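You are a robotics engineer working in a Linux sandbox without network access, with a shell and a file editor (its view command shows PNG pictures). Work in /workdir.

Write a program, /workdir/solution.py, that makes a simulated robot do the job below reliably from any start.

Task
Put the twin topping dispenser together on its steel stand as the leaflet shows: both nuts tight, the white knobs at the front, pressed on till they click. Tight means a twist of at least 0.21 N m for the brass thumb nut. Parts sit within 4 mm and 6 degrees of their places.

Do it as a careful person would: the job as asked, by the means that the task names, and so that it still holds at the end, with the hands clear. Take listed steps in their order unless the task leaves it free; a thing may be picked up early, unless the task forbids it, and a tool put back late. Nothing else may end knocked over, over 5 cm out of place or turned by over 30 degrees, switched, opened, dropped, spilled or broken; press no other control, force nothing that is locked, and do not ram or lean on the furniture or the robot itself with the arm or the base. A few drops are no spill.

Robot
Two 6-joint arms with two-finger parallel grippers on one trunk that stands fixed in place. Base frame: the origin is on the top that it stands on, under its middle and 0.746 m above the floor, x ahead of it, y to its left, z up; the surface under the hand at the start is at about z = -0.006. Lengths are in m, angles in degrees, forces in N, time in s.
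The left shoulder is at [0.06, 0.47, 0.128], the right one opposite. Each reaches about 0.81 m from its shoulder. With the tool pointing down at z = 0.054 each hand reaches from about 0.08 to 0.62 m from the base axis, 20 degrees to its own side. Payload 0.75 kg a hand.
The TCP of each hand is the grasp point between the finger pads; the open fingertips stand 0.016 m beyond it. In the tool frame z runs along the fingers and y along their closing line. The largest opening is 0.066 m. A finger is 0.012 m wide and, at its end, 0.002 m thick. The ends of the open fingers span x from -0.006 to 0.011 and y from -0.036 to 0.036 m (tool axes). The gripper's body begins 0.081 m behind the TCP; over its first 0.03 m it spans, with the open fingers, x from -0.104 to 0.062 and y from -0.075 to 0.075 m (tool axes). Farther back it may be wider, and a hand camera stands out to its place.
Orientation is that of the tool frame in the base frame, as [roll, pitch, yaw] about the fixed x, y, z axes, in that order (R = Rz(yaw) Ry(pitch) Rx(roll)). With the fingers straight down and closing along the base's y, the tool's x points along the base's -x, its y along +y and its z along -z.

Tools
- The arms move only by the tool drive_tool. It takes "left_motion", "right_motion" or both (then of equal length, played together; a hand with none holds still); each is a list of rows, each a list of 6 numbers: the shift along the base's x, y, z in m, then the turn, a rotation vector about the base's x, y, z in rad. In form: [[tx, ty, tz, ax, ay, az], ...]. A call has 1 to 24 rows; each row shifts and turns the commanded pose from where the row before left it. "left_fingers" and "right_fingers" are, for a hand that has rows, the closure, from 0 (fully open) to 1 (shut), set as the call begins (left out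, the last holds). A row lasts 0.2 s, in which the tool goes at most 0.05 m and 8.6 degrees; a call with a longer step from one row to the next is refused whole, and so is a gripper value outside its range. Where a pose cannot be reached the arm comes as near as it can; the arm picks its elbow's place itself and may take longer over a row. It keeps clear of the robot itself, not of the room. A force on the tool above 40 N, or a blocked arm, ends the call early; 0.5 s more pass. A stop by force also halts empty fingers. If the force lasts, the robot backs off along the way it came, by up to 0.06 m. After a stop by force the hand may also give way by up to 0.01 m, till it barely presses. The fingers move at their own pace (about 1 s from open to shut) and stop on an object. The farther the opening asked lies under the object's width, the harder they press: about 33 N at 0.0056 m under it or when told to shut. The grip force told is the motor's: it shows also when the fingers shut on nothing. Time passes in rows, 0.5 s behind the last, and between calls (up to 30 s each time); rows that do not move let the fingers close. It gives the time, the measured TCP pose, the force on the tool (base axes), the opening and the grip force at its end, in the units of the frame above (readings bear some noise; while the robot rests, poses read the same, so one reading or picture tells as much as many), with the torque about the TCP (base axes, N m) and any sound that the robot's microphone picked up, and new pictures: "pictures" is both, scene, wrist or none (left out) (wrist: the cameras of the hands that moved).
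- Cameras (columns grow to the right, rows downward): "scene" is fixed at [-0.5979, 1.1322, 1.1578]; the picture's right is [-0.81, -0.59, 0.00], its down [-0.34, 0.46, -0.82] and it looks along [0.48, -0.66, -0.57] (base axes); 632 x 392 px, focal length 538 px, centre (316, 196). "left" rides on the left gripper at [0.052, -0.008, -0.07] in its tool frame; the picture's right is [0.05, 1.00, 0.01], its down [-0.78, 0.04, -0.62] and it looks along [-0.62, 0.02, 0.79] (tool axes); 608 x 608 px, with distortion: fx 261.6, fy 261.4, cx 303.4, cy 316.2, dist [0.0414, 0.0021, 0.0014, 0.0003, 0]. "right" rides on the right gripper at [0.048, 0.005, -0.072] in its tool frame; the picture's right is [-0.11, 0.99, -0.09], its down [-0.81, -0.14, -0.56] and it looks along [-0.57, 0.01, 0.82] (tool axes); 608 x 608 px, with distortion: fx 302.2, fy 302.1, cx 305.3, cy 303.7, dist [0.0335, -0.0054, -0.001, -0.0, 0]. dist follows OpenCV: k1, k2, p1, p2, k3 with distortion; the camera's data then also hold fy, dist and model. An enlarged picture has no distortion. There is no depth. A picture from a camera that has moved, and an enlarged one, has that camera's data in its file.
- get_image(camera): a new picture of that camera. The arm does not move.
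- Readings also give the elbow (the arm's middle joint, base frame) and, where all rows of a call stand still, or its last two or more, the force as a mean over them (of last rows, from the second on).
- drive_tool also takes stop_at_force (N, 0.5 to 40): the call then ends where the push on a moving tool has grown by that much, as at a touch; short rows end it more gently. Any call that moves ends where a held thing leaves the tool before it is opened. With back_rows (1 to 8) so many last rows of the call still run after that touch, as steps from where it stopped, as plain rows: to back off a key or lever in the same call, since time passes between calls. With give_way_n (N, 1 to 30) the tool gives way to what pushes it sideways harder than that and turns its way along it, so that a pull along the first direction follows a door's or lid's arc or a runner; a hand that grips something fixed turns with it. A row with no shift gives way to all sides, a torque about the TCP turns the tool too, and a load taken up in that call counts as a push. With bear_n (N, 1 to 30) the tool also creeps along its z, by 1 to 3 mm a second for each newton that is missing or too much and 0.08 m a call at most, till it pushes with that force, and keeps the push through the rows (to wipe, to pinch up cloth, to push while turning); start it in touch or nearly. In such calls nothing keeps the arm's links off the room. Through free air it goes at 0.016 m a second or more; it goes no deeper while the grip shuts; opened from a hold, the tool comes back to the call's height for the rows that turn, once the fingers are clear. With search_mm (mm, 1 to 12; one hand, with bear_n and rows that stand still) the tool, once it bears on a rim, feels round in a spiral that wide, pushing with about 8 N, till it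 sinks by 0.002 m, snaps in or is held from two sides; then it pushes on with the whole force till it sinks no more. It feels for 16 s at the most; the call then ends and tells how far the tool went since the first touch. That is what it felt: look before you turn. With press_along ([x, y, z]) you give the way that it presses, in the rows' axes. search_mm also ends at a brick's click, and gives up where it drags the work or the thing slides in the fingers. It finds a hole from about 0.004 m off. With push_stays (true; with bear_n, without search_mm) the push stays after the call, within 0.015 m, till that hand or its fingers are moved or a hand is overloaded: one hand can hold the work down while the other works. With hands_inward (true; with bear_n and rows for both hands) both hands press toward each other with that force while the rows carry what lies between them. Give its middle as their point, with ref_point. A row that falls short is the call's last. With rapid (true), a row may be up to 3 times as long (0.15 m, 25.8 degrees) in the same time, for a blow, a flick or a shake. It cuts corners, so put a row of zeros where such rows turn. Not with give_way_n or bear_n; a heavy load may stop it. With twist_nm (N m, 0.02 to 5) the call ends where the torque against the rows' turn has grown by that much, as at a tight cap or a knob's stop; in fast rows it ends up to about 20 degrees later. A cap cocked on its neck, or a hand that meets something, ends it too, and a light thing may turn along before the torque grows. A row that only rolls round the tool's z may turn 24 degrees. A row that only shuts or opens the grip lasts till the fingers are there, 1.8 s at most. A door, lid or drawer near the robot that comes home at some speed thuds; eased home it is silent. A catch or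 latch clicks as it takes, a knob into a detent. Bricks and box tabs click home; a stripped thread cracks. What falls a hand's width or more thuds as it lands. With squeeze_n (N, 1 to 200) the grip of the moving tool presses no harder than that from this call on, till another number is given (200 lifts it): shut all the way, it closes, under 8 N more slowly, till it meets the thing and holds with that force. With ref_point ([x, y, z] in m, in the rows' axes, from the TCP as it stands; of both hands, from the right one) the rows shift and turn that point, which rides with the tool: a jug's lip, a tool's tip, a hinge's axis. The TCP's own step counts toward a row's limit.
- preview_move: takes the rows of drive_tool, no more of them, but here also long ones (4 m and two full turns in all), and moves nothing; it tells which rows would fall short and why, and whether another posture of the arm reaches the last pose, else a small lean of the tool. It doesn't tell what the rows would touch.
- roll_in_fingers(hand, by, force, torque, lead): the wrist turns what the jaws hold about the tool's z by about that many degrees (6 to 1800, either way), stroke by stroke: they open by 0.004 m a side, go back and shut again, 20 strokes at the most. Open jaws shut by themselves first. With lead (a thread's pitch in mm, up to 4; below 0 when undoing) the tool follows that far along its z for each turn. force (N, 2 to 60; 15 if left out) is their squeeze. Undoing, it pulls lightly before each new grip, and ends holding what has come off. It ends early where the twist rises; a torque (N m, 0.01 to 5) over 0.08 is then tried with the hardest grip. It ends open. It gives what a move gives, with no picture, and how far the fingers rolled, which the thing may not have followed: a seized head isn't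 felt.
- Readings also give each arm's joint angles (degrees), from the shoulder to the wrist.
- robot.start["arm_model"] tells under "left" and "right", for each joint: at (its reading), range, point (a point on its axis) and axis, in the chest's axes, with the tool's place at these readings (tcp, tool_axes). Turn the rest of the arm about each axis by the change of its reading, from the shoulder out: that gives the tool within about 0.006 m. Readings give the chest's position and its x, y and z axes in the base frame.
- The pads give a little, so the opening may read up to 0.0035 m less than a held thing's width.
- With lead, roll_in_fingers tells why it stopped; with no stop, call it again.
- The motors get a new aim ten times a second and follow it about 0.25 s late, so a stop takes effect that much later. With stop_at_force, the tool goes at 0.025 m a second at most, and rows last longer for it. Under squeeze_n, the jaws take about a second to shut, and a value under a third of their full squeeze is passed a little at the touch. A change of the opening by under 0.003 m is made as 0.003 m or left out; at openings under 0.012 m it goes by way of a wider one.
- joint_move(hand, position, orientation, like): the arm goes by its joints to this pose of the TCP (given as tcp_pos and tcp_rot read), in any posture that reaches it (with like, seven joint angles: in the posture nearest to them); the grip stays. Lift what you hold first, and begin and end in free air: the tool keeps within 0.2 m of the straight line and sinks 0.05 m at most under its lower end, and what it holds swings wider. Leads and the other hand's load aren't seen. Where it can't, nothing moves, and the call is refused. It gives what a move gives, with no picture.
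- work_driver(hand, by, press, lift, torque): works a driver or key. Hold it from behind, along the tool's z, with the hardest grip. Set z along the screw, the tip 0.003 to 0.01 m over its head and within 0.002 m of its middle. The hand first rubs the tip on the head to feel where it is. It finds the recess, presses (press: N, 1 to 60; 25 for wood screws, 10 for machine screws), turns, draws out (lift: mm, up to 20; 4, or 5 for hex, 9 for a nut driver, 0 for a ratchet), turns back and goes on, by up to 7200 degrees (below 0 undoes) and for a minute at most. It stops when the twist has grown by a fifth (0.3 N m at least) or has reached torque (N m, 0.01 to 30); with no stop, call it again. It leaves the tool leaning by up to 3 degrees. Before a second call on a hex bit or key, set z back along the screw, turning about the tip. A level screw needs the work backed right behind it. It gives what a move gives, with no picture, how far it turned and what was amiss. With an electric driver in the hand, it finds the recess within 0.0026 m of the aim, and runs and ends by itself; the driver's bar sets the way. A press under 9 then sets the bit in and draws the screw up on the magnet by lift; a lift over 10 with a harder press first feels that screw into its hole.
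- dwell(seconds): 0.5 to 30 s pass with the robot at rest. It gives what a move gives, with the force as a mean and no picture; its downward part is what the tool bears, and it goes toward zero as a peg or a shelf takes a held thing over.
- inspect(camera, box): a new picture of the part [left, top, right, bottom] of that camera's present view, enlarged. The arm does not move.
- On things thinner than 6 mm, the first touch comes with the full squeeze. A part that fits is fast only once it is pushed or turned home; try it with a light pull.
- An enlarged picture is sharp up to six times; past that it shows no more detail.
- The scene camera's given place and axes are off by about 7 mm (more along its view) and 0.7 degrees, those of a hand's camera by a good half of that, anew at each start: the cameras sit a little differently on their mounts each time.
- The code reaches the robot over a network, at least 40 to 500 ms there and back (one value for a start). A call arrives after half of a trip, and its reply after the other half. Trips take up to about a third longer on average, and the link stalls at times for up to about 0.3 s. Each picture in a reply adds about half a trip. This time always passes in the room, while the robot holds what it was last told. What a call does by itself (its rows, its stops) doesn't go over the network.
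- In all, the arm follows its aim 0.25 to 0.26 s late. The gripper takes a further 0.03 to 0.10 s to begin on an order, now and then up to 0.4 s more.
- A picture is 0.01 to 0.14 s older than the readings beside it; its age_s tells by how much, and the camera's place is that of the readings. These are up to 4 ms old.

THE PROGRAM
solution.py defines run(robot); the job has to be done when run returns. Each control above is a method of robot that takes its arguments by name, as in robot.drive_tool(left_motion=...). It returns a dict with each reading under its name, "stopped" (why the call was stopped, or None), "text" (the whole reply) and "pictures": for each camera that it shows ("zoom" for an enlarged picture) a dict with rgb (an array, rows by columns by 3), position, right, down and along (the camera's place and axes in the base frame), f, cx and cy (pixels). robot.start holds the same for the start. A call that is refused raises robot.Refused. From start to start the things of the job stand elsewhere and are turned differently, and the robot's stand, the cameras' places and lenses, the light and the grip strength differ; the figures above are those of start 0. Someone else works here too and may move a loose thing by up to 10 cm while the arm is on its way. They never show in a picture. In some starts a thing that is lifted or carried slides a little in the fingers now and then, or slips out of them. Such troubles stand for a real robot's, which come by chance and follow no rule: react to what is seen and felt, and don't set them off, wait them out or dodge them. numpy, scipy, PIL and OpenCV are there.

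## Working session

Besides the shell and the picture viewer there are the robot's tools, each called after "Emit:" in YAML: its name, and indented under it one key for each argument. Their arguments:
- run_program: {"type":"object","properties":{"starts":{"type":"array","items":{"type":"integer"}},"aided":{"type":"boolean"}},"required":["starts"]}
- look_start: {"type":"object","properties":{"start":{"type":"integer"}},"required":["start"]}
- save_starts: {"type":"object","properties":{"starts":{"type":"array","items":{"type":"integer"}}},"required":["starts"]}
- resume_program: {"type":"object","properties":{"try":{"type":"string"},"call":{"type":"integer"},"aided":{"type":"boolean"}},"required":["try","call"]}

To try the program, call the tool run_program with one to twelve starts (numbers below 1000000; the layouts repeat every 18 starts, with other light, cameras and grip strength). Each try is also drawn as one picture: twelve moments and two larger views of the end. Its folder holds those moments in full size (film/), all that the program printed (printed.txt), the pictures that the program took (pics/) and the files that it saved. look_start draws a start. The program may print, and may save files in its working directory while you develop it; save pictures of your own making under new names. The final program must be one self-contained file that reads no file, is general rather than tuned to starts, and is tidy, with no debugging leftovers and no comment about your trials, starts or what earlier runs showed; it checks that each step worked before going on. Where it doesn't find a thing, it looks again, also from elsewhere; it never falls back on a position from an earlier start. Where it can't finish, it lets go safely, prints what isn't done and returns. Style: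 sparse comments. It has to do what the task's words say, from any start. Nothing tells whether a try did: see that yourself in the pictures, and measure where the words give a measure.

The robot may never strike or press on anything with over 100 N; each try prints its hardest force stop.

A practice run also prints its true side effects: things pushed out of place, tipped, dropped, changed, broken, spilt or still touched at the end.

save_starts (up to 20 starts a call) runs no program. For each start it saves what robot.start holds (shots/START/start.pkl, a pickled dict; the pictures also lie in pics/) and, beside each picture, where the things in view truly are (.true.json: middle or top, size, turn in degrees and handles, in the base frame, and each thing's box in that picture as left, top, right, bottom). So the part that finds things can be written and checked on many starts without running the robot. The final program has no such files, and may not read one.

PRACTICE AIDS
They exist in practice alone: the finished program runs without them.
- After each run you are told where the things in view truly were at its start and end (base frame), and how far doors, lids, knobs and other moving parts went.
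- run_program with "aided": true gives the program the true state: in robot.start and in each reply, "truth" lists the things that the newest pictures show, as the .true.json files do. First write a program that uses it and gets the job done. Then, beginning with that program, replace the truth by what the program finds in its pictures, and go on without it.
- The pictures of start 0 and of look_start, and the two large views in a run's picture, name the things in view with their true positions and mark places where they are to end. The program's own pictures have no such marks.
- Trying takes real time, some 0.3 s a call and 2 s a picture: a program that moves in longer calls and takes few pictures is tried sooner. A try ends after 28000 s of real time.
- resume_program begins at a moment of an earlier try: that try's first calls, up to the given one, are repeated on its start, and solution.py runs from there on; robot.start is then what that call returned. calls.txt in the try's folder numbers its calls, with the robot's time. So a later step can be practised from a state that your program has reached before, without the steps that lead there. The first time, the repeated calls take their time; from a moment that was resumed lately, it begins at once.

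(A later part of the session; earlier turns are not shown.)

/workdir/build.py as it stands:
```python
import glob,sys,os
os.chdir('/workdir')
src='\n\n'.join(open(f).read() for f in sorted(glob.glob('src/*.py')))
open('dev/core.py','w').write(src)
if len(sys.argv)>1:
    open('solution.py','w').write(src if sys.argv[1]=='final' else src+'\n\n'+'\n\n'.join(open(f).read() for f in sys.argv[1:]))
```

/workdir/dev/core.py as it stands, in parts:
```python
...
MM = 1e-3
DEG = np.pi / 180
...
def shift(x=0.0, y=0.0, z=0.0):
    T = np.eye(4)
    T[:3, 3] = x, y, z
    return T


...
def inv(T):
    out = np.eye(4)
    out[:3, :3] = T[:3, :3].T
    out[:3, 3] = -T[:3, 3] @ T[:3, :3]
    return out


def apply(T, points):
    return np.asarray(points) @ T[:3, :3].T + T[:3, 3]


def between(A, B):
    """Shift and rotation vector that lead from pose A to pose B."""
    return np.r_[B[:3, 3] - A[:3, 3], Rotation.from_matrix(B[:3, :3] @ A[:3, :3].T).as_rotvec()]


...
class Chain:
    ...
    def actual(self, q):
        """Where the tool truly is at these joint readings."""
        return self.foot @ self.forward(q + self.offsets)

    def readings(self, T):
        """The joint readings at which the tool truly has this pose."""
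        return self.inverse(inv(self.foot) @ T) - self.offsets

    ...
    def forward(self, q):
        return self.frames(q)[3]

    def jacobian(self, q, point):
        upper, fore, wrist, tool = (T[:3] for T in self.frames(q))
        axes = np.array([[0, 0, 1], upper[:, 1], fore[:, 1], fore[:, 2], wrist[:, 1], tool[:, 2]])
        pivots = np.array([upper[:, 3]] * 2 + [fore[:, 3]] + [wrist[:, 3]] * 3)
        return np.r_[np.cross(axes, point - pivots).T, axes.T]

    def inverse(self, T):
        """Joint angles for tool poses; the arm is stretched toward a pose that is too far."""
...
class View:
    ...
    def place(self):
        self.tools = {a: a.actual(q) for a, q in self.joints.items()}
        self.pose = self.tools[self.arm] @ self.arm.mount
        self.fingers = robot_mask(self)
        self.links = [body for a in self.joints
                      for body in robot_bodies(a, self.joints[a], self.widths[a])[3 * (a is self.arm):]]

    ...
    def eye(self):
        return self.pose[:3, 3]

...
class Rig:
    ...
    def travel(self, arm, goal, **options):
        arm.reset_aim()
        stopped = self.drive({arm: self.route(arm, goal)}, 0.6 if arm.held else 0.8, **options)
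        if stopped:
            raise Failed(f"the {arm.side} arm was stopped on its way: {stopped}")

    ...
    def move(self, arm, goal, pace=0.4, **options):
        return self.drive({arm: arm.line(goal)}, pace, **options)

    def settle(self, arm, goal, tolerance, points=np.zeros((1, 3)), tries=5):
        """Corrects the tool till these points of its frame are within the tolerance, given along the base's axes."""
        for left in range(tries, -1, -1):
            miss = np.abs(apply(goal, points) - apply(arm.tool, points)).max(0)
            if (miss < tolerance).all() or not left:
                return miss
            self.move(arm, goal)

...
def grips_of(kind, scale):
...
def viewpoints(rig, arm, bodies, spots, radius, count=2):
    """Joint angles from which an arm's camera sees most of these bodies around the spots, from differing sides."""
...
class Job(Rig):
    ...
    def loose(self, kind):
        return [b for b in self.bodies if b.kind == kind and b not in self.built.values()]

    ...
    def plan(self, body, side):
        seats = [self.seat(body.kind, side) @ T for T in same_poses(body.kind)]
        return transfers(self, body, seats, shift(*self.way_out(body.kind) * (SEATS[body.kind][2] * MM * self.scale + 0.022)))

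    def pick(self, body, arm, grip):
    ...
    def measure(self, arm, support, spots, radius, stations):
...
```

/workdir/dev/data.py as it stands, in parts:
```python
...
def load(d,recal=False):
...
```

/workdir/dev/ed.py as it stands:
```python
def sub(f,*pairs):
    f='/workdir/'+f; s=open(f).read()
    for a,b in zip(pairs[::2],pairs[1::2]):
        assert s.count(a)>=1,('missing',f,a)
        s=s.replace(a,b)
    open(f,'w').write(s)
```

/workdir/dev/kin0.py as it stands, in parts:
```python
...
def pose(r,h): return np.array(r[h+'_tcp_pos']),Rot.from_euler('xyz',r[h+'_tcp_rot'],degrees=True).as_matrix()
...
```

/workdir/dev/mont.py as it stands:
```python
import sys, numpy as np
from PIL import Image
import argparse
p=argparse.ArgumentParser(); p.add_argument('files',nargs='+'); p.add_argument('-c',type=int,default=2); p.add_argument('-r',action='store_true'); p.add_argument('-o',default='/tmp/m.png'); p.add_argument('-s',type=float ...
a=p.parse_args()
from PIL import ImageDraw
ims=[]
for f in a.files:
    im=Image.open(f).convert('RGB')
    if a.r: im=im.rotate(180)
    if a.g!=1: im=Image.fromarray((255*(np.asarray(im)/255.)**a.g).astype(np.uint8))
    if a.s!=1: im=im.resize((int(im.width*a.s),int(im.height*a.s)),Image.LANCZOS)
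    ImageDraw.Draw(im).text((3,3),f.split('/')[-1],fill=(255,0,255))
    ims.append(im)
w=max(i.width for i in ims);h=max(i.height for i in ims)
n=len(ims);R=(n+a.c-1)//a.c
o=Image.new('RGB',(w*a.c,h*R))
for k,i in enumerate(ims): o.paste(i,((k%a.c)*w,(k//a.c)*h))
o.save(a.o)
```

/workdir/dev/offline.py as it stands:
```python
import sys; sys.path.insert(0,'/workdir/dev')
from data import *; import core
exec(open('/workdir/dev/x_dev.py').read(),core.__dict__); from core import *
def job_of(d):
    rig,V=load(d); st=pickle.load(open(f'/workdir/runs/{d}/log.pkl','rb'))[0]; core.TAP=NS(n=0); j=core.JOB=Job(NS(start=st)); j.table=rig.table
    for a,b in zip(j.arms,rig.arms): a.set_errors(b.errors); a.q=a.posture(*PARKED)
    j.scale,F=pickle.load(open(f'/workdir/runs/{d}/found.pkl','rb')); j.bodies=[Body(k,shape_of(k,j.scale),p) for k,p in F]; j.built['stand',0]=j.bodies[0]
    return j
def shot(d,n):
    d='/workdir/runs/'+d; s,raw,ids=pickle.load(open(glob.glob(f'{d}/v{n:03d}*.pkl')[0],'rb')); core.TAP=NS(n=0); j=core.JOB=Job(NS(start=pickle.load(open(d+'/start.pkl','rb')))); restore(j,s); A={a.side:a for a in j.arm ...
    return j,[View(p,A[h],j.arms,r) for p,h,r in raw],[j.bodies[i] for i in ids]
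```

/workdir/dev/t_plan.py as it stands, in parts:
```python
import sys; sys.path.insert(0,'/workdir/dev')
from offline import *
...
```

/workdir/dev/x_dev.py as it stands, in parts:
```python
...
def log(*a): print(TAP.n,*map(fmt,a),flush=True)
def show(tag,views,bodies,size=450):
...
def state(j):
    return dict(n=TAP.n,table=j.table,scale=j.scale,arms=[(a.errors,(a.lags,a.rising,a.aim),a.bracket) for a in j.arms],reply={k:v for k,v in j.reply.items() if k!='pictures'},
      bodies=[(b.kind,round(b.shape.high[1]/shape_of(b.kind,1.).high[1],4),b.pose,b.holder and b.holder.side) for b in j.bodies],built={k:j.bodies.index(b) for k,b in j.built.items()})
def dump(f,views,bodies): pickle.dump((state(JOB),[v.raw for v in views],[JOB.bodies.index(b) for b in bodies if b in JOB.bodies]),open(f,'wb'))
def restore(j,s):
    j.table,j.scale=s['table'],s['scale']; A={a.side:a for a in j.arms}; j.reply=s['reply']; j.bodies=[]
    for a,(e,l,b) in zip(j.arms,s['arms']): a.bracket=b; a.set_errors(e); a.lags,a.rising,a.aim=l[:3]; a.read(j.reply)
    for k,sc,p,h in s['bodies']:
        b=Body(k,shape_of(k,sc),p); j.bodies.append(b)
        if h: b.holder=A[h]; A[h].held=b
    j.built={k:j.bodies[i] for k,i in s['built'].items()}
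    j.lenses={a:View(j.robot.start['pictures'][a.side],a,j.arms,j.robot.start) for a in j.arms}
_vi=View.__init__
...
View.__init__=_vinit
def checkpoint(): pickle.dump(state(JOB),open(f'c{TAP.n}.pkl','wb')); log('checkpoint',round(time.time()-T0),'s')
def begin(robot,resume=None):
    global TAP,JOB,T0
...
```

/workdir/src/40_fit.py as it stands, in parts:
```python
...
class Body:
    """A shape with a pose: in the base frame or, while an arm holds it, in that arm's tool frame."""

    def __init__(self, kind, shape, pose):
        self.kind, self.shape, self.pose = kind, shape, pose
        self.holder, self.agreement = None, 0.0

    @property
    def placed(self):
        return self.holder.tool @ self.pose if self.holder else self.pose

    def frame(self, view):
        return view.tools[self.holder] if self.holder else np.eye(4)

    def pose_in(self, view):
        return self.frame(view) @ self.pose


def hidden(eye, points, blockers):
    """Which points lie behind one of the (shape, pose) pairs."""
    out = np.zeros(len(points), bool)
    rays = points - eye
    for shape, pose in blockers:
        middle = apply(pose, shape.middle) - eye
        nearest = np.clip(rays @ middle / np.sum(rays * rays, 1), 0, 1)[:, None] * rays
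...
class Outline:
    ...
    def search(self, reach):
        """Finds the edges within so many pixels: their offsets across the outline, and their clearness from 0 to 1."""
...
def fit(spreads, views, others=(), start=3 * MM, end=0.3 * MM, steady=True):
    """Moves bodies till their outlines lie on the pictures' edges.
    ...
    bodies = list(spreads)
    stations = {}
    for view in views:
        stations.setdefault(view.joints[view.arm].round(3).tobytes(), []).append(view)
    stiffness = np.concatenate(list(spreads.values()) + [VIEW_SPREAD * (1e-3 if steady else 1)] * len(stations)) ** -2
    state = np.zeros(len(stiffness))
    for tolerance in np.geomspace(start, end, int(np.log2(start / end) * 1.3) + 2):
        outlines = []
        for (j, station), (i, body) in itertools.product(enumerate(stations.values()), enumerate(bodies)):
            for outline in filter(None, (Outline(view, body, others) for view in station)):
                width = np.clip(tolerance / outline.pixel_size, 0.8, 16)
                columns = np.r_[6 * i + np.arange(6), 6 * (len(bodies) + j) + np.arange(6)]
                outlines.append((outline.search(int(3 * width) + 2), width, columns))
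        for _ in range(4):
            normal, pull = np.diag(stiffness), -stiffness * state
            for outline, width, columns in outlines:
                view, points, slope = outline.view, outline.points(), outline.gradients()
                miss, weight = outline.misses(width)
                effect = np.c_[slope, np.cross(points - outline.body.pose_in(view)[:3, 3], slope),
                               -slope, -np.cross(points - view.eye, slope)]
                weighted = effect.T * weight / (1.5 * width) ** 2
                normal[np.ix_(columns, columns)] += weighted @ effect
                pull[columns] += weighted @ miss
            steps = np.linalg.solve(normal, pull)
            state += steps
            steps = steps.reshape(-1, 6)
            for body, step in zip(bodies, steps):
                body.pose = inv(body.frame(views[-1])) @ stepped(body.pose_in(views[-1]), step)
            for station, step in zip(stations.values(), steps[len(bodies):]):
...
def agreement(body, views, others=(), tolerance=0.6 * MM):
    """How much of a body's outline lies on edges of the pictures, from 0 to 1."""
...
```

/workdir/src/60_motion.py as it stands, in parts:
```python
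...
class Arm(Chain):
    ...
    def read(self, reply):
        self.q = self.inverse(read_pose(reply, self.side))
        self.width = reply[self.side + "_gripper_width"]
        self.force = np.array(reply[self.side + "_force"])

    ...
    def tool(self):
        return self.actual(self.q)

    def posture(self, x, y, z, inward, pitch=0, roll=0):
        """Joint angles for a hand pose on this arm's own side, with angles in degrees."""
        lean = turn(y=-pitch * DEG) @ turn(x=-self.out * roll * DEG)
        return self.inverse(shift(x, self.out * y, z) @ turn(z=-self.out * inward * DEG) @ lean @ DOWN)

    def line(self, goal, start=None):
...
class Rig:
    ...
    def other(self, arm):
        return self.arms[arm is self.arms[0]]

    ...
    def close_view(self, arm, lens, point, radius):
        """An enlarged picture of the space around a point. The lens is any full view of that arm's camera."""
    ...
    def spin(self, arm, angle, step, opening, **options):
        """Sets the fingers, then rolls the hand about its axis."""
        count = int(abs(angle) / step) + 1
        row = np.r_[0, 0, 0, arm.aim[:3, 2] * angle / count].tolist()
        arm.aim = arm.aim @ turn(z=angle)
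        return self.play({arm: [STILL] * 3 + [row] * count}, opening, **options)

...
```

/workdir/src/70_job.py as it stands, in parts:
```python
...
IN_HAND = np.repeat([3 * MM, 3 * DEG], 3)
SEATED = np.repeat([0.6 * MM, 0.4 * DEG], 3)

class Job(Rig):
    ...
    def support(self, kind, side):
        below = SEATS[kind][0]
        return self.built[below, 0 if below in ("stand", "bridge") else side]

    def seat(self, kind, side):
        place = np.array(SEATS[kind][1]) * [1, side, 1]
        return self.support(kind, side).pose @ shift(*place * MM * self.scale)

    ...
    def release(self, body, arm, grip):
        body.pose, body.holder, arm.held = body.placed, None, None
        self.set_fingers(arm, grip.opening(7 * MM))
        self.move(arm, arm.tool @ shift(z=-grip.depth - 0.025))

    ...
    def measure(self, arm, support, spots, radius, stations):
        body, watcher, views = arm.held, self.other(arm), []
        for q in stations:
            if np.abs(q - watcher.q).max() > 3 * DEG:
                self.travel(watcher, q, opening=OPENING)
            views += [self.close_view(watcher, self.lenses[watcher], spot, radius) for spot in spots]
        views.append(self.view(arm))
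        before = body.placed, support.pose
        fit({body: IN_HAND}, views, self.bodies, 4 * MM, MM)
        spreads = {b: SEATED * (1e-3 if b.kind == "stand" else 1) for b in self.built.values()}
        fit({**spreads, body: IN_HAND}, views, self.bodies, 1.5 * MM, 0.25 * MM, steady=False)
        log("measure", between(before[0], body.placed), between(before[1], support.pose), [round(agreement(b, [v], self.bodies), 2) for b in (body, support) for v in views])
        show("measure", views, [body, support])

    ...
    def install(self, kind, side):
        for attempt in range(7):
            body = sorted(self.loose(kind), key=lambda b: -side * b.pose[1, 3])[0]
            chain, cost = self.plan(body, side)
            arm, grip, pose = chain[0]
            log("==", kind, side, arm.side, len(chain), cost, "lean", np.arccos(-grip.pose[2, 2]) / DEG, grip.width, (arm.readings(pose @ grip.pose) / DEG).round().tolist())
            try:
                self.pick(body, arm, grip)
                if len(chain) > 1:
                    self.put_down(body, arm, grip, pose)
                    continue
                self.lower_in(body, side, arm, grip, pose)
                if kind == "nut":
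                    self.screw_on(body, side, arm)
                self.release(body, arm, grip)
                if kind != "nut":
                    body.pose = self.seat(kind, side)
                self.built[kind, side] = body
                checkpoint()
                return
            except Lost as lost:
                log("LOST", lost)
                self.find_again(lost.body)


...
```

View /tmp/m.png

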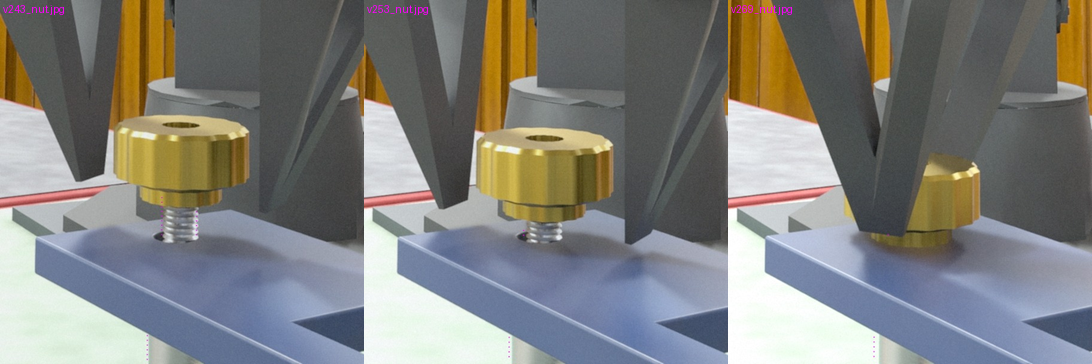

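```bash
cd /workdir
cat > /tmp/e.py <<'EOF'
import sys; sys.path.insert(0,'/workdir/dev')
from ed import sub
sub('src/40_fit.py','''    """A shape with a pose: in the base frame or, while an arm holds it, in that arm's tool frame."""''',
'''    """A shape with a pose: in the base frame or, while an arm or another body holds it, in that one's frame."""''',
'self.holder.tool @ self.pose','self.holder.placed @ self.pose','view.tools[self.holder] if','self.holder.pose_in(view) if',
'''        return self.frame(view) @ self.pose
''','''        return self.frame(view) @ self.pose

    def hand_to(self, holder):
        self.pose, self.holder = inv(holder.placed) @ self.placed if holder else self.placed, holder

    def stack(self):
        """This body and those that it rests on."""
        return [self] + (self.holder.stack() if isinstance(self.holder, Body) else [])
''',
'''        for (j, station), (i, body) in itertools.product(enumerate(stations.values()), enumerate(bodies)):
            for outline in filter(None, (Outline(view, body, others) for view in station)):
                width = np.clip(tolerance / outline.pixel_size, 0.8, 16)
                columns = np.r_[6 * i + np.arange(6), 6 * (len(bodies) + j) + np.arange(6)]
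                outlines.append((outline.search(int(3 * width) + 2), width, columns))''',
'''        for (j, station), body in itertools.product(enumerate(stations.values(), len(bodies)), bodies):
            stack = [b for b in body.stack() if b in spreads]
            columns = np.concatenate([6 * i + np.arange(6) for i in [j, *map(bodies.index, stack)]])
            for outline in filter(None, (Outline(view, body, others) for view in station)):
                width = np.clip(tolerance / outline.pixel_size, 0.8, 16)
                outlines.append((outline.search(int(3 * width) + 2), width, stack, columns))''',
'for outline, width, columns in outlines','for outline, width, stack, columns in outlines',
'''                effect = np.c_[slope, np.cross(points - outline.body.pose_in(view)[:3, 3], slope),
                               -slope, -np.cross(points - view.eye, slope)]
''','''                pivots = [view.eye] + [b.pose_in(view)[:3, 3] for b in stack]
                effect = np.hstack([np.c_[slope, np.cross(points - pivot, slope)] for pivot in pivots])
                effect[:, :6] *= -1
''')
sub('src/60_motion.py','''        return self.actual(self.q)
''','''        return self.actual(self.q)

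    placed = tool

    def pose_in(self, view):
        return view.tools[self]
''')
s=open('src/70_job.py').read()
s=s.replace('support.pose','support.placed').replace('self.support(kind, side).pose','self.support(kind, side).placed')
s=s.replace('SEATED = np.repeat([0.6 * MM, 0.4 * DEG], 3)','''SEATED = np.array([0.4 * MM, 0.4 * MM, 0.2 * MM, 0.1 * DEG, 0.1 * DEG, 0.4 * DEG])
STANDING = np.array([MM, MM, 0.05 * MM, 0.01 * DEG, 0.01 * DEG, 0.5 * DEG])''')
s=s.replace('{b: SEATED * (1e-3 if b.kind == "stand" else 1) for b in self.built.values()}','{b: SEATED if b.holder else STANDING for b in self.built.values()}')
s=s.replace('''                if kind != "nut":
                    body.pose = self.seat(kind, side)
''','''                support = self.support(kind, side)
                if kind != "wheel":
                    body.pose = self.seat(kind, side)
                body.hand_to(support)
''')
s=s.replace('''                checkpoint()
''','''                views = [self.close_view(self.other(arm), self.lenses[self.other(arm)], body.placed[:3, 3], 0.07), self.view(arm)]
                fit({**{b: SEATED if b.holder else STANDING for b in self.built.values()}, body: IN_HAND}, views, self.bodies, 2 * MM, 0.25 * MM, steady=False)
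                log("seated", between(np.eye(4), inv(self.seat(kind, side)) @ body.placed), agreement(body, views, self.bodies))
                show("seated", views, [body, support])
                checkpoint()
''')
open('src/70_job.py','w').write(s)
sub('dev/x_dev.py',"b.pose,b.holder and b.holder.side) for","b.pose if isinstance(b.holder,Arm) else b.placed,isinstance(b.holder,Arm) and b.holder.side) for",
"    j.lenses=","    for k,b in j.built.items():\n        if k[0]!='stand': b.hand_to(j.support(*k))\n    j.lenses=")
EOF
python3 /tmp/e.py; cat > dev/x_a.py <<'EOF'
def run(robot):
    job=begin(robot,('016_start2',270)); arm=job.arms[1]; body=arm.held
    def rep(t):
        r=job.reply; log(t,(arm.q/DEG).round(1).tolist(),arm.width,r['time'],r[arm.side+'_ft_torque'],list(arm.force),r[arm.side+'_grasp_force'])
    for tw,st in ((.3,3),(.4,3)):
        job.spin(arm,60*DEG,st*DEG,0,twist_nm=tw,squeeze_n=200); rep('slow')
        w=job.other(arm); show('nut',[job.close_view(w,job.lenses[w],job.seat('nut',-1)[:3,3],.04)],[job.bodies[0]])
    job.release(body,arm,grips_of('nut',job.scale)[7]); body.pose=job.seat('nut',-1)@shift(z=-.012); body.hand_to(job.bodies[0]); job.built['nut',-1]=body
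    for k in ('chute','wheel','hopper'):
        for s in (1,-1): job.install(k,s)
EOF
python3 build.py dev/x_dev.py dev/x_a.py
```

```text
(no output)
```

Emit:
resume_program:
  try: "016_start2"
  call: 270

```text
start 2: the program ran to its end; ended at 1369 s after 250 calls; force stops 0; side effects: none; picture: runs/017_start2/film.png
truly, at the start (base frame, m): spill dish middle [0.23, -0.296, 0.002], turned -73.0 degrees; dispenser bridge middle [0.167, 0.036, 0.008], turned 89.0 degrees; topping chute middle [0.299, 0.213, 0.019], turned -56.0 degrees; paddle wheel middle [0.187, 0.313, 0.013], turned -101.0 degrees; topping hopper middle [0.436, 0.23, 0.055], turned 166.0 degrees; hopper lid middle [0.297, 0.455, 0.006], turned -61.0 degrees; topping chute middle [0.05, -0.272, 0.019], turned -132.0 degrees; paddle wheel middle [0.424, -0.25, 0.013], turned -85.0 degrees; topping hopper middle [0.46, 0.013, 0.055], turned 102.0 degrees; hopper lid middle [0.435, -0.451, 0.006], turned -174.0 degrees; brass thumb nut middle [0.077, 0.121, 0.0], turned -111.0 degrees; paddle knob middle [0.03, 0.309, 0.014], turned 104.0 degrees; brass thumb nut middle [0.272, -0.21, 0.0], turned -78.0 degrees; paddle knob middle [0.047, 0.242, 0.014], turned -68.0 degrees; leaflet middle [0.615, -0.273, 0.115], turned -81.0 degrees
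truly, at the end (base frame, m): spill dish middle [0.295, 0.008, 0.015], turned -84.0 degrees; dispenser bridge middle [0.294, 0.007, 0.101], turned 96.0 degrees; topping chute middle [0.289, 0.056, 0.108], turned -84.0 degrees; paddle wheel middle [0.278, 0.056, 0.133], turned -84.0 degrees; topping hopper middle [0.289, 0.056, 0.187], turned -84.0 degrees; hopper lid middle [0.297, 0.455, 0.006], turned -61.0 degrees; topping chute middle [0.3, -0.042, 0.108], turned -85.0 degrees; paddle wheel middle [0.289, -0.044, 0.133], turned -85.0 degrees; topping hopper middle [0.3, -0.042, 0.187], turned 95.0 degrees; hopper lid middle [0.435, -0.451, 0.006], turned -174.0 degrees; brass thumb nut middle [0.28, 0.131, 0.113], turned 11.0 degrees; paddle knob middle [0.03, 0.309, 0.014], turned 104.0 degrees; brass thumb nut middle [0.307, -0.116, 0.113], turned -161.0 degrees; paddle knob middle [0.047, 0.242, 0.014], turned -68.0 degrees; dispenser stand middle [0.293, 0.007, 0.054], turned -84.0 degrees; bridge rest middle [0.162, 0.007, -0.002], turned -89.0 degrees
 0.66, 0.72, 0.72]
428 at [-1.1 -0.8 0.8 | 0.0 2.3 0.3] -0.265 1.86 [0.6 2.5 1.1]
432 measure [0.1 0.1 -0.3 | 0.2 -0.1 -0.0] [0.0 0.3 -0.2 | 0.2 0.1 0.1] [0.65, 0.66, 0.73, 0.73]
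432 at [-1.5 -1.4 -0.3 | 0.2 0.1 -0.0] -0.36 -0.169 [3.9 5.1 -1.2]
436 seated [-1.4 -0.6 -0.1 | 15.3 0.2 0.2] 0.702
436 checkpoint 412 s
436 == hopper 1 left 1 4.62 lean 30 0.0555 [-73.0, 18.0, 70.0, 32.0, 88.0, -79.0]
439 look [-0.3 0.5 0.6 | -0.0 0.0 -0.0] 0.465
444 width 0.0548 0.0555 [-0.6 -0.1 -0.4 | -0.2 0.1 0.3]
455 measure [0.1 -0.2 -0.4 | 0.1 0.0 0.2] [0.2 0.7 0.5 | -0.2 -0.0 0.2] [0.8, 0.72, 0.55, 0.68, 0.68, 0.46]
455 at [-2.6 -2.9 23.0 | 0.5 0.4 -0.0] 22.5 23.5 [3.2 -12.9 3.5]
462 trim 5 [0.2 -0.1 0.3] [-0.0 0.3 2.8 | -0.2 0.1 0.3]
463 dip [0.6 0.2 2.7 | 1.2 0.3 0.1] [-1.3 6.3 -2.0] None
464 wig [1.5 -0.9 2.3 | 1.1 -0.0 -0.3] [1.1 -3.1 1.6] None
466 measure [-0.2 -0.1 0.2 | -0.1 0.1 -0.0] [1.3 -0.5 0.4 | 0.2 0.1 -0.3] [0.66, 0.57, 0.63, 0.46]
466 at [-0.2 -0.4 2.1 | 0.8 -0.0 0.0] 1.6 2.6 [1.1 -3.1 1.6]
470 measure [0.2 -0.0 -0.1 | 0.1 -0.0 0.0] [-0.0 0.8 -0.1 | -0.1 -0.1 -0.3] [0.67, 0.57, 0.65, 0.45]
470 at [-0.1 -0.2 1.6 | -0.2 -0.3 0.1] 1.37 1.85 [2.3 -2.8 -1.7]
474 measure [-1.3 -0.1 0.0 | -0.1 0.7 -0.0] [0.0 -0.2 -0.1 | 0.0 0.0 -0.1] [0.68, 0.55, 0.64, 0.43]
474 at [-0.0 -0.3 -0.2 | -0.2 -0.1 -0.2] -0.28 -0.0529 [-2.7 3.7 7.3]
478 seated [-0.8 -0.6 -0.0 | -0.2 0.1 0.3] 0.588
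478 checkpoint 540 s
478 == hopper -1 right 1 6.8 lean 30 0.0555 [70.0, 18.0, 70.0, -28.0, 77.0, 64.0]
481 look [0.0 -0.1 -0.1 | 0.0 0.0 0.1] 0.671
490 width 0.0548 0.0555 [-1.2 0.4 -2.3 | 0.0 0.4 0.3]
499 measure [0.1 0.1 -0.8 | 0.1 -0.1 0.2] [-0.9 -0.1 0.7 | -0.1 -0.1 -0.1] [0.62, 0.69, 0.61, 0.59, 0.65, 0.69]
499 at [0.5 -0.3 20.1 | -0.2 0.1 0.3] 20 20.3 [5.0 12.7 2.2]
504 trim 3 [-0.2 0.3 -0.0] [-0.4 0.3 2.1 | 0.1 -0.2 0.0]
505 dip [0.2 -0.7 8.1 | -0.5 -0.0 -0.2] [-0.3 1.9 2.7] None
506 wig [-0.6 -0.1 4.7 | -0.7 0.2 -0.7] [-1.4 -2.5 -2.3] None
508 measure [0.0 0.3 -0.1 | 0.1 -0.2 0.0] [-0.1 0.1 0.2 | -0.2 0.0 -0.8] [0.67, 0.61, 0.6, 0.62]
508 at [-0.4 -0.1 4.4 | -0.5 0.1 0.1] 4.13 4.72 [-1.4 -2.5 -2.3]
512 measure [0.6 0.1 -0.3 | 0.1 -0.3 -0.0] [0.0 0.1 0.2 | 0.1 0.1 -0.6] [0.67, 0.61, 0.62, 0.65]
512 at [-0.3 -0.2 3.3 | 0.6 -0.8 0.2] 2.66 3.98 [3.7 10.9 4.1]
516 measure [0.1 0.1 0.0 | 0.0 -0.0 -0.0] [0.2 0.2 0.2 | -0.1 0.2 0.1] [0.66, 0.58, 0.6, 0.61]
516 at [0.6 0.2 0.5 | 0.2 -0.4 -0.1] 0.271 0.798 [-200.0 100.0 400.0]
520 seated [0.9 0.7 -0.3 | 0.3 -0.5 -0.1] 0.663
520 checkpoint 662 s
```

```bash
cd /workdir && grep -vE "measure|look|trim" runs/017_start2/printed.txt | head -62 | cut -c1-130; python3 dev/mont.py runs/017_start2/v{436,520}_seated.jpg -c 2 -s 0.75
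```

```text
271 slow [56.5, 17.3, 86.9, -1.7, 75.7, -42.7] 0.0281 870 [0.14, -0.16, -0.13] [-2.5, -1.2, 0.5] 33.3
273 slow [56.7, 17.2, 86.9, -2.0, 75.6, -37.2] 0.0282 873 [0.01, -0.01, -0.17] [-1.0, 0.7, -0.8] 32.8
276 == chute 1 left 1 3.44 lean 10 0.0456 [-60.0, 19.0, 85.0, -2.0, 69.0, 25.0]
287 width 0.0446 0.0456 [-0.1 -0.2 1.3 | -0.3 -0.2 0.1]
298 at [0.5 -0.2 37.2 | -0.6 -0.3 0.7] 36.8 37.6 [4.3 -6.8 2.2]
304 dip [0.8 -0.3 20.6 | 0.3 0.0 -0.1] [-0.2 0.8 3.7] None
305 wig [0.5 -0.7 17.5 | 0.5 0.2 -0.4] [-1.7 1.4 0.2] None
307 at [0.3 -0.4 17.5 | 0.4 0.4 -0.4] 17.1 17.8 [-1.7 1.4 0.2]
311 at [-0.1 0.8 0.2 | -0.2 0.0 0.1] 0.028 0.301 [0.4 0.5 5.1]
315 seated [0.3 1.4 0.3 | -0.2 0.0 -0.2] 0.674
315 checkpoint 107 s
315 == chute -1 right 1 4.18 lean 0 0.0456 [62.0, 28.0, 70.0, -1.0, 80.0, -37.0]
323 width 0.0448 0.0456 [0.6 -0.6 -0.2 | 0.0 -0.1 0.1]
333 at [2.5 -1.1 36.5 | -0.0 -0.3 0.5] 36.4 36.6 [2.7 6.4 1.9]
339 dip [-0.1 -0.3 17.5 | -0.9 0.4 0.0] [-2.7 -5.2 0.1] None
340 wig [0.1 0.5 14.6 | -1.1 0.3 -0.1] [3.0 3.9 3.8] None
342 at [-0.0 0.7 14.6 | -1.0 0.4 0.2] 14 15.3 [3.0 3.9 3.8]
346 at [-0.8 -0.1 0.8 | -0.1 0.5 0.0] 0.533 1.01 [-0.2 -0.6 -1.8]
350 seated [-0.7 0.1 0.3 | 0.3 0.7 0.1] 0.692
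350 checkpoint 195 s
350 == wheel 1 left 1 3.78 lean 20 0.0241 [-51.0, 22.0, 77.0, -22.0, 83.0, -49.0]
358 width 0.0234 0.0241 [-0.7 -0.2 -0.8 | 0.2 0.3 -0.3]
369 at [1.8 -0.2 34.2 | 0.7 -0.1 0.1] 33.9 34.6 [5.3 -5.7 2.9]
375 dip [-0.2 -0.4 19.9 | 0.1 0.3 0.3] [-2.1 1.8 0.6] None
376 wig [-0.3 -0.5 18.1 | 0.1 0.4 0.4] [2.8 -2.8 1.4] None
378 at [-0.5 -0.4 17.8 | 0.1 0.4 0.4] 17.6 18 [2.8 -2.8 1.4]
382 at [-1.6 0.5 -0.2 | -0.4 0.0 0.2] -0.368 0.00935 [4.7 -5.5 6.1]
386 seated [-1.3 0.5 -0.1 | -15.5 -0.2 0.1] 0.699
386 checkpoint 278 s
386 == wheel -1 right 1 3.28 lean 0 0.0241 [57.0, 17.0, 82.0, 9.0, 68.0, 47.0]
400 width 0.0229 0.0241 [-0.3 0.4 -0.9 | -0.1 0.0 0.1]
409 at [-0.4 -0.9 34.8 | -0.3 0.3 0.1] 34.6 35 [5.7 9.3 2.4]
417 dip [-1.1 0.0 20.2 | -0.3 0.6 -0.0] [-0.7 -1.8 0.7] None
418 wig [-0.9 -0.3 18.8 | -0.6 0.7 -0.0] [-1.8 -3.6 -1.0] None
420 at [-0.9 -0.1 18.7 | -0.8 0.8 0.0] 18.1 19.4 [-1.8 -3.6 -1.0]
424 at [-1.8 -0.2 8.2 | 0.8 1.4 -0.1] 7.28 9.14 [0.7 0.8 2.2]
428 at [-1.1 -0.8 0.8 | 0.0 2.3 0.3] -0.265 1.86 [0.6 2.5 1.1]
432 at [-1.5 -1.4 -0.3 | 0.2 0.1 -0.0] -0.36 -0.169 [3.9 5.1 -1.2]
436 seated [-1.4 -0.6 -0.1 | 15.3 0.2 0.2] 0.702
436 checkpoint 412 s
436 == hopper 1 left 1 4.62 lean 30 0.0555 [-73.0, 18.0, 70.0, 32.0, 88.0, -79.0]
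444 width 0.0548 0.0555 [-0.6 -0.1 -0.4 | -0.2 0.1 0.3]
455 at [-2.6 -2.9 23.0 | 0.5 0.4 -0.0] 22.5 23.5 [3.2 -12.9 3.5]
463 dip [0.6 0.2 2.7 | 1.2 0.3 0.1] [-1.3 6.3 -2.0] None
464 wig [1.5 -0.9 2.3 | 1.1 -0.0 -0.3] [1.1 -3.1 1.6] None
466 at [-0.2 -0.4 2.1 | 0.8 -0.0 0.0] 1.6 2.6 [1.1 -3.1 1.6]
470 at [-0.1 -0.2 1.6 | -0.2 -0.3 0.1] 1.37 1.85 [2.3 -2.8 -1.7]
474 at [-0.0 -0.3 -0.2 | -0.2 -0.1 -0.2] -0.28 -0.0529 [-2.7 3.7 7.3]
478 seated [-0.8 -0.6 -0.0 | -0.2 0.1 0.3] 0.588
478 checkpoint 540 s
478 == hopper -1 right 1 6.8 lean 30 0.0555 [70.0, 18.0, 70.0, -28.0, 77.0, 64.0]
490 width 0.0548 0.0555 [-1.2 0.4 -2.3 | 0.0 0.4 0.3]
499 at [0.5 -0.3 20.1 | -0.2 0.1 0.3] 20 20.3 [5.0 12.7 2.2]
505 dip [0.2 -0.7 8.1 | -0.5 -0.0 -0.2] [-0.3 1.9 2.7] None
506 wig [-0.6 -0.1 4.7 | -0.7 0.2 -0.7] [-1.4 -2.5 -2.3] None
508 at [-0.4 -0.1 4.4 | -0.5 0.1 0.1] 4.13 4.72 [-1.4 -2.5 -2.3]
512 at [-0.3 -0.2 3.3 | 0.6 -0.8 0.2] 2.66 3.98 [3.7 10.9 4.1]
516 at [0.6 0.2 0.5 | 0.2 -0.4 -0.1] 0.271 0.798 [-200.0 100.0 400.0]
520 seated [0.9 0.7 -0.3 | 0.3 -0.5 -0.1] 0.663
520 checkpoint 662 s
```

View /tmp/m.png

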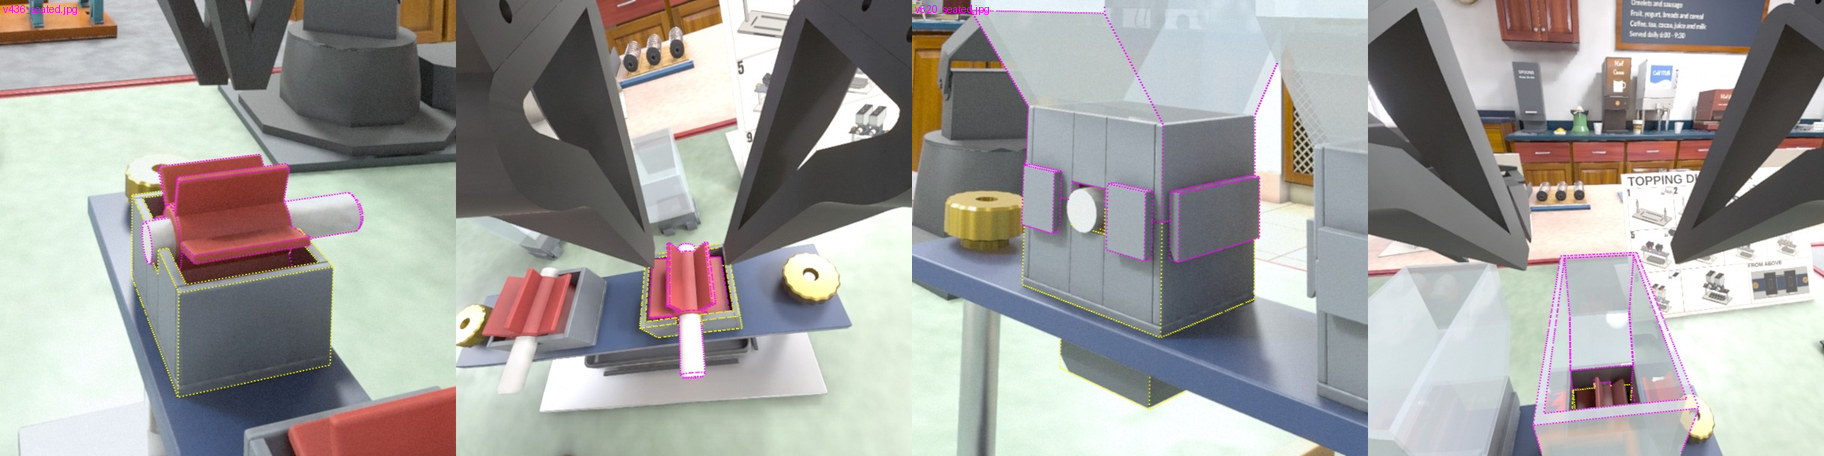

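```bash
cd /workdir
cat > dev/x_a.py <<'EOF'
def run(robot):
    job=begin(robot,('017_start2',520)); side=-1
    body=sorted(job.loose('knob'),key=lambda b:b.pose[1,3])[0]
    chain,cost=job.plan(body,side); arm,grip,pose=chain[0]; support=job.support('knob',side)
    log(len(chain),cost,arm.side,np.arccos(-grip.pose[2,2])/DEG,(pose@grip.pose)[:3,2],(arm.readings(pose@grip.pose)/DEG).round().tolist())
    job.pick(body,arm,grip); seat=inv(support.placed)@pose
    at=lambda x: support.placed@seat@shift((39+x)*MM*job.scale)@inv(body.pose)
    job.travel(arm,arm.readings(at(-85))); job.move(arm,at(-70))
    spots=[apply(support.placed,(-.045,0,0))]
    st=viewpoints(job,job.other(arm),[body,support],spots,.04)
    job.measure(arm,support,spots,.07,st)
    job.move(arm,at(-62),.1); log(job.settle(arm,at(-62),.8*MM)); checkpoint()
    for x in (-56,-52,-48,-44,-40,-36,-32,-28):
        job.move(arm,at(x),.06,touching=True)
        job.measure(arm,support,spots,.07,st[-1:])
        log('x',x,between(np.eye(4),inv(support.placed@seat@shift(39*MM*job.scale))@body.placed),list(arm.force),'stand',between(np.eye(4),job.bodies[0].pose),'wheel',support.pose[:3,3])
EOF
python3 build.py dev/x_dev.py dev/x_a.py
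```

```text
(no output)
```

Emit:
resume_program:
  try: "017_start2"
  call: 520

```text
start 2: the program ran to its end; ended at 1465 s after 48 calls; force stops 0; side effects: topping knob1 is still touched; picture: runs/018_start2/film.png
truly, at the start (base frame, m): spill dish middle [0.23, -0.296, 0.002], turned -73.0 degrees; dispenser bridge middle [0.167, 0.036, 0.008], turned 89.0 degrees; topping chute middle [0.299, 0.213, 0.019], turned -56.0 degrees; paddle wheel middle [0.187, 0.313, 0.013], turned -101.0 degrees; topping hopper middle [0.436, 0.23, 0.055], turned 166.0 degrees; hopper lid middle [0.297, 0.455, 0.006], turned -61.0 degrees; topping chute middle [0.05, -0.272, 0.019], turned -132.0 degrees; paddle wheel middle [0.424, -0.25, 0.013], turned -85.0 degrees; topping hopper middle [0.46, 0.013, 0.055], turned 102.0 degrees; hopper lid middle [0.435, -0.451, 0.006], turned -174.0 degrees; brass thumb nut middle [0.077, 0.121, 0.0], turned -111.0 degrees; paddle knob middle [0.03, 0.309, 0.014], turned 104.0 degrees; brass thumb nut middle [0.272, -0.21, 0.0], turned -78.0 degrees; paddle knob middle [0.047, 0.242, 0.014], turned -68.0 degrees; leaflet middle [0.615, -0.273, 0.115], turned -81.0 degrees
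truly, at the end (base frame, m): spill dish middle [0.295, 0.008, 0.015], turned -84.0 degrees; dispenser bridge middle [0.294, 0.007, 0.101], turned 96.0 degrees; topping chute middle [0.289, 0.056, 0.108], turned -84.0 degrees; paddle wheel middle [0.278, 0.056, 0.133], turned -84.0 degrees; topping hopper middle [0.289, 0.056, 0.187], turned -84.0 degrees; hopper lid middle [0.297, 0.455, 0.006], turned -61.0 degrees; topping chute middle [0.3, -0.044, 0.111], turned -83.0 degrees; paddle wheel middle [0.292, -0.048, 0.136], turned -80.0 degrees; topping hopper middle [0.302, -0.053, 0.189], turned 97.0 degrees; hopper lid middle [0.435, -0.451, 0.006], turned -174.0 degrees; paddle knob middle [0.03, 0.309, 0.014], turned 104.0 degrees; brass thumb nut middle [0.307, -0.116, 0.113], turned -160.0 degrees; paddle knob middle [0.247, -0.056, 0.135], turned -83.0 degrees; dispenser stand middle [0.293, 0.007, 0.054], turned -84.0 degrees; bridge rest middle [0.162, 0.007, -0.002], turned -89.0 degrees; leaflet middle [0.615, -0.273, 0.115], turned -81.0 degrees
520 1 5.2 left 50 [0.8 -0.4 -0.5] [-86.0, 25.0, 94.0, 79.0, 53.0, 20.0]
524 look [-0.6 0.4 0.4 | 0.0 -0.0 0.8] 0.648
528 width 0.0323 0.0341 [0.9 0.3 -0.5 | 0.1 0.1 -0.2]
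540 measure [0.3 -0.2 -0.0 | -3.6 -0.4 -0.1] [0.4 0.1 -0.4 | -0.1 -0.1 0.2] [0.74, 0.72, 0.56, 0.62, 0.61, 0.45]
544 [0.6 0.2 0.4]
544 checkpoint 70 s
547 measure [0.5 -0.3 0.2 | -0.2 -0.2 0.0] [0.3 -0.2 -0.0 | -0.0 -0.0 -0.1] [0.76, 0.63, 0.63, 0.42]
547 x -56 [-55.4 0.7 -0.3 | -0.0 -0.2 0.0] [-0.5, -8.2, -1.2] stand [293.6 4.0 -7.4 | 0.0 0.1 5.7] wheel [-1.0 -0.9 51.4]
550 measure [0.0 0.1 -0.1 | -0.3 -0.1 0.2] [0.1 0.1 -0.1 | -0.0 -0.1 0.1] [0.78, 0.62, 0.61, 0.4]
550 x -52 [-53.8 0.8 -0.6 | 0.1 -0.2 -0.1] [-0.1, -9.0, -2.7] stand [293.6 4.1 -7.4 | 0.0 0.1 5.7] wheel [-1.0 -0.9 51.4]
553 measure [-0.0 0.1 0.0 | -0.4 -0.0 -0.2] [0.4 -0.5 -0.2 | -0.0 -0.0 1.2] [0.78, 0.65, 0.59, 0.34]
553 x -48 [-54.0 1.4 -0.5 | -0.1 1.3 -1.3] [-2.2, -7.7, -1.9] stand [293.6 4.0 -7.4 | 0.0 0.1 5.6] wheel [-0.9 -1.2 51.3]
556 measure [-0.0 -0.1 -0.1 | -0.1 0.1 0.0] [-0.1 -0.5 0.3 | 0.1 0.0 0.8] [0.79, 0.62, 0.61, 0.35]
556 x -44 [-53.2 0.3 -0.1 | -0.4 1.5 -1.1] [-4.5, 10.0, 2.2] stand [293.6 3.7 -7.4 | 0.0 0.1 5.7] wheel [-0.9 -1.1 51.5]
559 measure [0.0 -0.2 -0.4 | -0.2 -0.0 0.0] [0.2 -1.3 0.7 | 0.5 -0.2 -0.0] [0.78, 0.63, 0.6, 0.08]
559 x -40 [-53.5 -1.6 -0.2 | -0.7 1.2 -0.6] [-4.8, 9.0, 2.1] stand [293.3 3.4 -7.4 | 0.0 0.1 5.7] wheel [-0.9 -1.3 51.4]
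562 measure [-0.1 -0.0 0.3 | -0.9 -0.2 -0.0] [0.2 -1.1 0.9 | 0.3 0.1 0.6] [0.78, 0.63, 0.59, 0.3]
562 x -36 [-53.6 -0.6 -0.2 | -1.5 1.5 -1.5] [-7.6, 14.2, 3.2] stand [293.6 3.2 -7.4 | 0.0 0.1 5.7] wheel [-0.9 -1.9 51.6]
565 measure [0.2 0.0 0.1 | -1.4 -0.2 0.1] [0.1 -0.7 0.7 | 0.2 0.0 0.2] [0.79, 0.65, 0.57, 0.4]
565 x -32 [-53.7 -0.6 -0.4 | -1.7 1.3 -0.9] [-9.1, 14.9, 4.6] stand [293.6 3.3 -7.4 | 0.0 0.1 5.7] wheel [-0.9 -2.4 51.8]
568 measure [0.0 -0.0 -0.2 | -1.0 -0.2 0.0] [0.2 -0.7 0.3 | 0.2 0.0 0.1] [0.79, 0.64, 0.55, 0.42]
568 x -28 [-53.8 -0.4 -0.4 | -1.6 1.5 -0.9] [-11.6, 19.4, 4.3] stand [293.6 3.3 -7.4 | 0.0 0.1 5.7] wheel [-0.9 -2.6 51.9]
```

```bash
cd /workdir && python3 dev/mont.py runs/018_start2/v{547,568}_measure.jpg -c 2 -s 0.75
```

```text
(no output)
```

View /tmp/m.png

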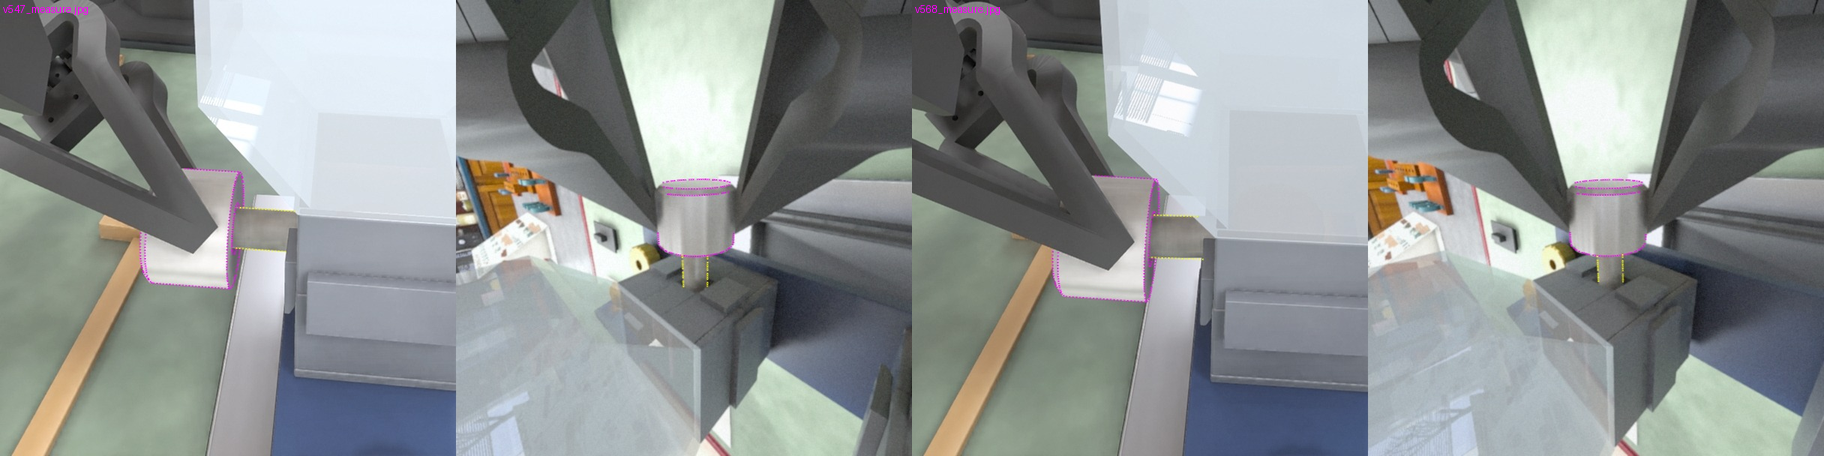

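```bash
cd /workdir && cat > /tmp/t.py <<'EOF'
import sys; sys.path.insert(0,'/workdir/dev')
from offline import *
core.TAP=NS(n=0); j=core.JOB=Job(NS(start=pickle.load(open('/workdir/runs/018_start2/start.pkl','rb'))))
D=[];T=[]
for f in sorted(glob.glob('/workdir/runs/01[78]_start2/v*measure.pkl')):
    s,raw,ids=pickle.load(open(f,'rb'))
    for a,(e,l,b) in zip(j.arms,s['arms']):
        a.read(s['reply']); dq=a.inverse(l[2])-a.q; w=np.r_[a.force,s['reply'][a.side+'_ft_torque']]; tau=-a.jacobian(a.q,a.forward(a.q)[:3,3]).T@w
        D.append(dq);T.append(tau)
        if '018' in f and a.side=='left': print(dq/DEG,tau)
D=np.array(D);T=np.array(T)
for k in range(6): p=np.polyfit(D[:,k],T[:,k],1); print(k,p,np.std(T[:,k]-np.polyval(p,D[:,k])),np.std(T[:,k]))
EOF
python3 /tmp/t.py
```

```text
[-0.19 -1.52 -0.22  0.11 -0.25  0.18] [ 1.58 -1.24  1.39 -0.34  1.43  0.04]
[ 0.2  -1.5  -0.23 -0.06 -0.43  0.59] [ 1.53 -0.76  1.46 -0.39  1.27  0.04]
[ 0.47 -1.62 -0.05  0.04 -0.74  0.31] [ 1.52 -1.55  1.14 -0.34  1.43 -0.  ]
[ 0.86 -1.61 -0.09  0.06 -0.61  0.37] [ 2.33 -1.15  1.06 -0.14  1.38  0.03]
[ 1.15 -0.01 -1.27 -0.11  0.07  0.79] [ 0.51  1.32 -1.56  0.7  -1.33  0.06]
[ 1.62 -0.11 -0.66  0.41 -0.43  0.16] [ 0.84  1.29 -1.32  0.66 -1.17  0.07]
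[ 2.05  0.02 -1.15  0.09 -0.43  1.02] [ 1.29  1.88 -2.2   0.91 -2.   -0.01]
[ 2.57  0.01 -1.04  0.47 -0.84  0.83] [ 2.03  2.74 -1.77  0.9  -1.99  0.07]
[ 2.97  0.14 -1.31  0.39 -1.    1.37] [ 2.25  2.56 -2.97  1.33 -2.95  0.06]
0 [35.23  0.16] 1.1760537336520787 1.2472386788638357
1 [36.68  0.6 ] 0.9792469686470865 1.0556095585649194
2 [75.12 -0.29] 1.3964582782480275 1.7852222767639043
3 [14.04  0.08] 0.4087623894320087 0.443290818645896
4 [-30.66  -0.69] 1.4091255444751667 1.4589040164061569
5 [-0.82  0.01] 0.04584318518480399 0.047904569005222136
```

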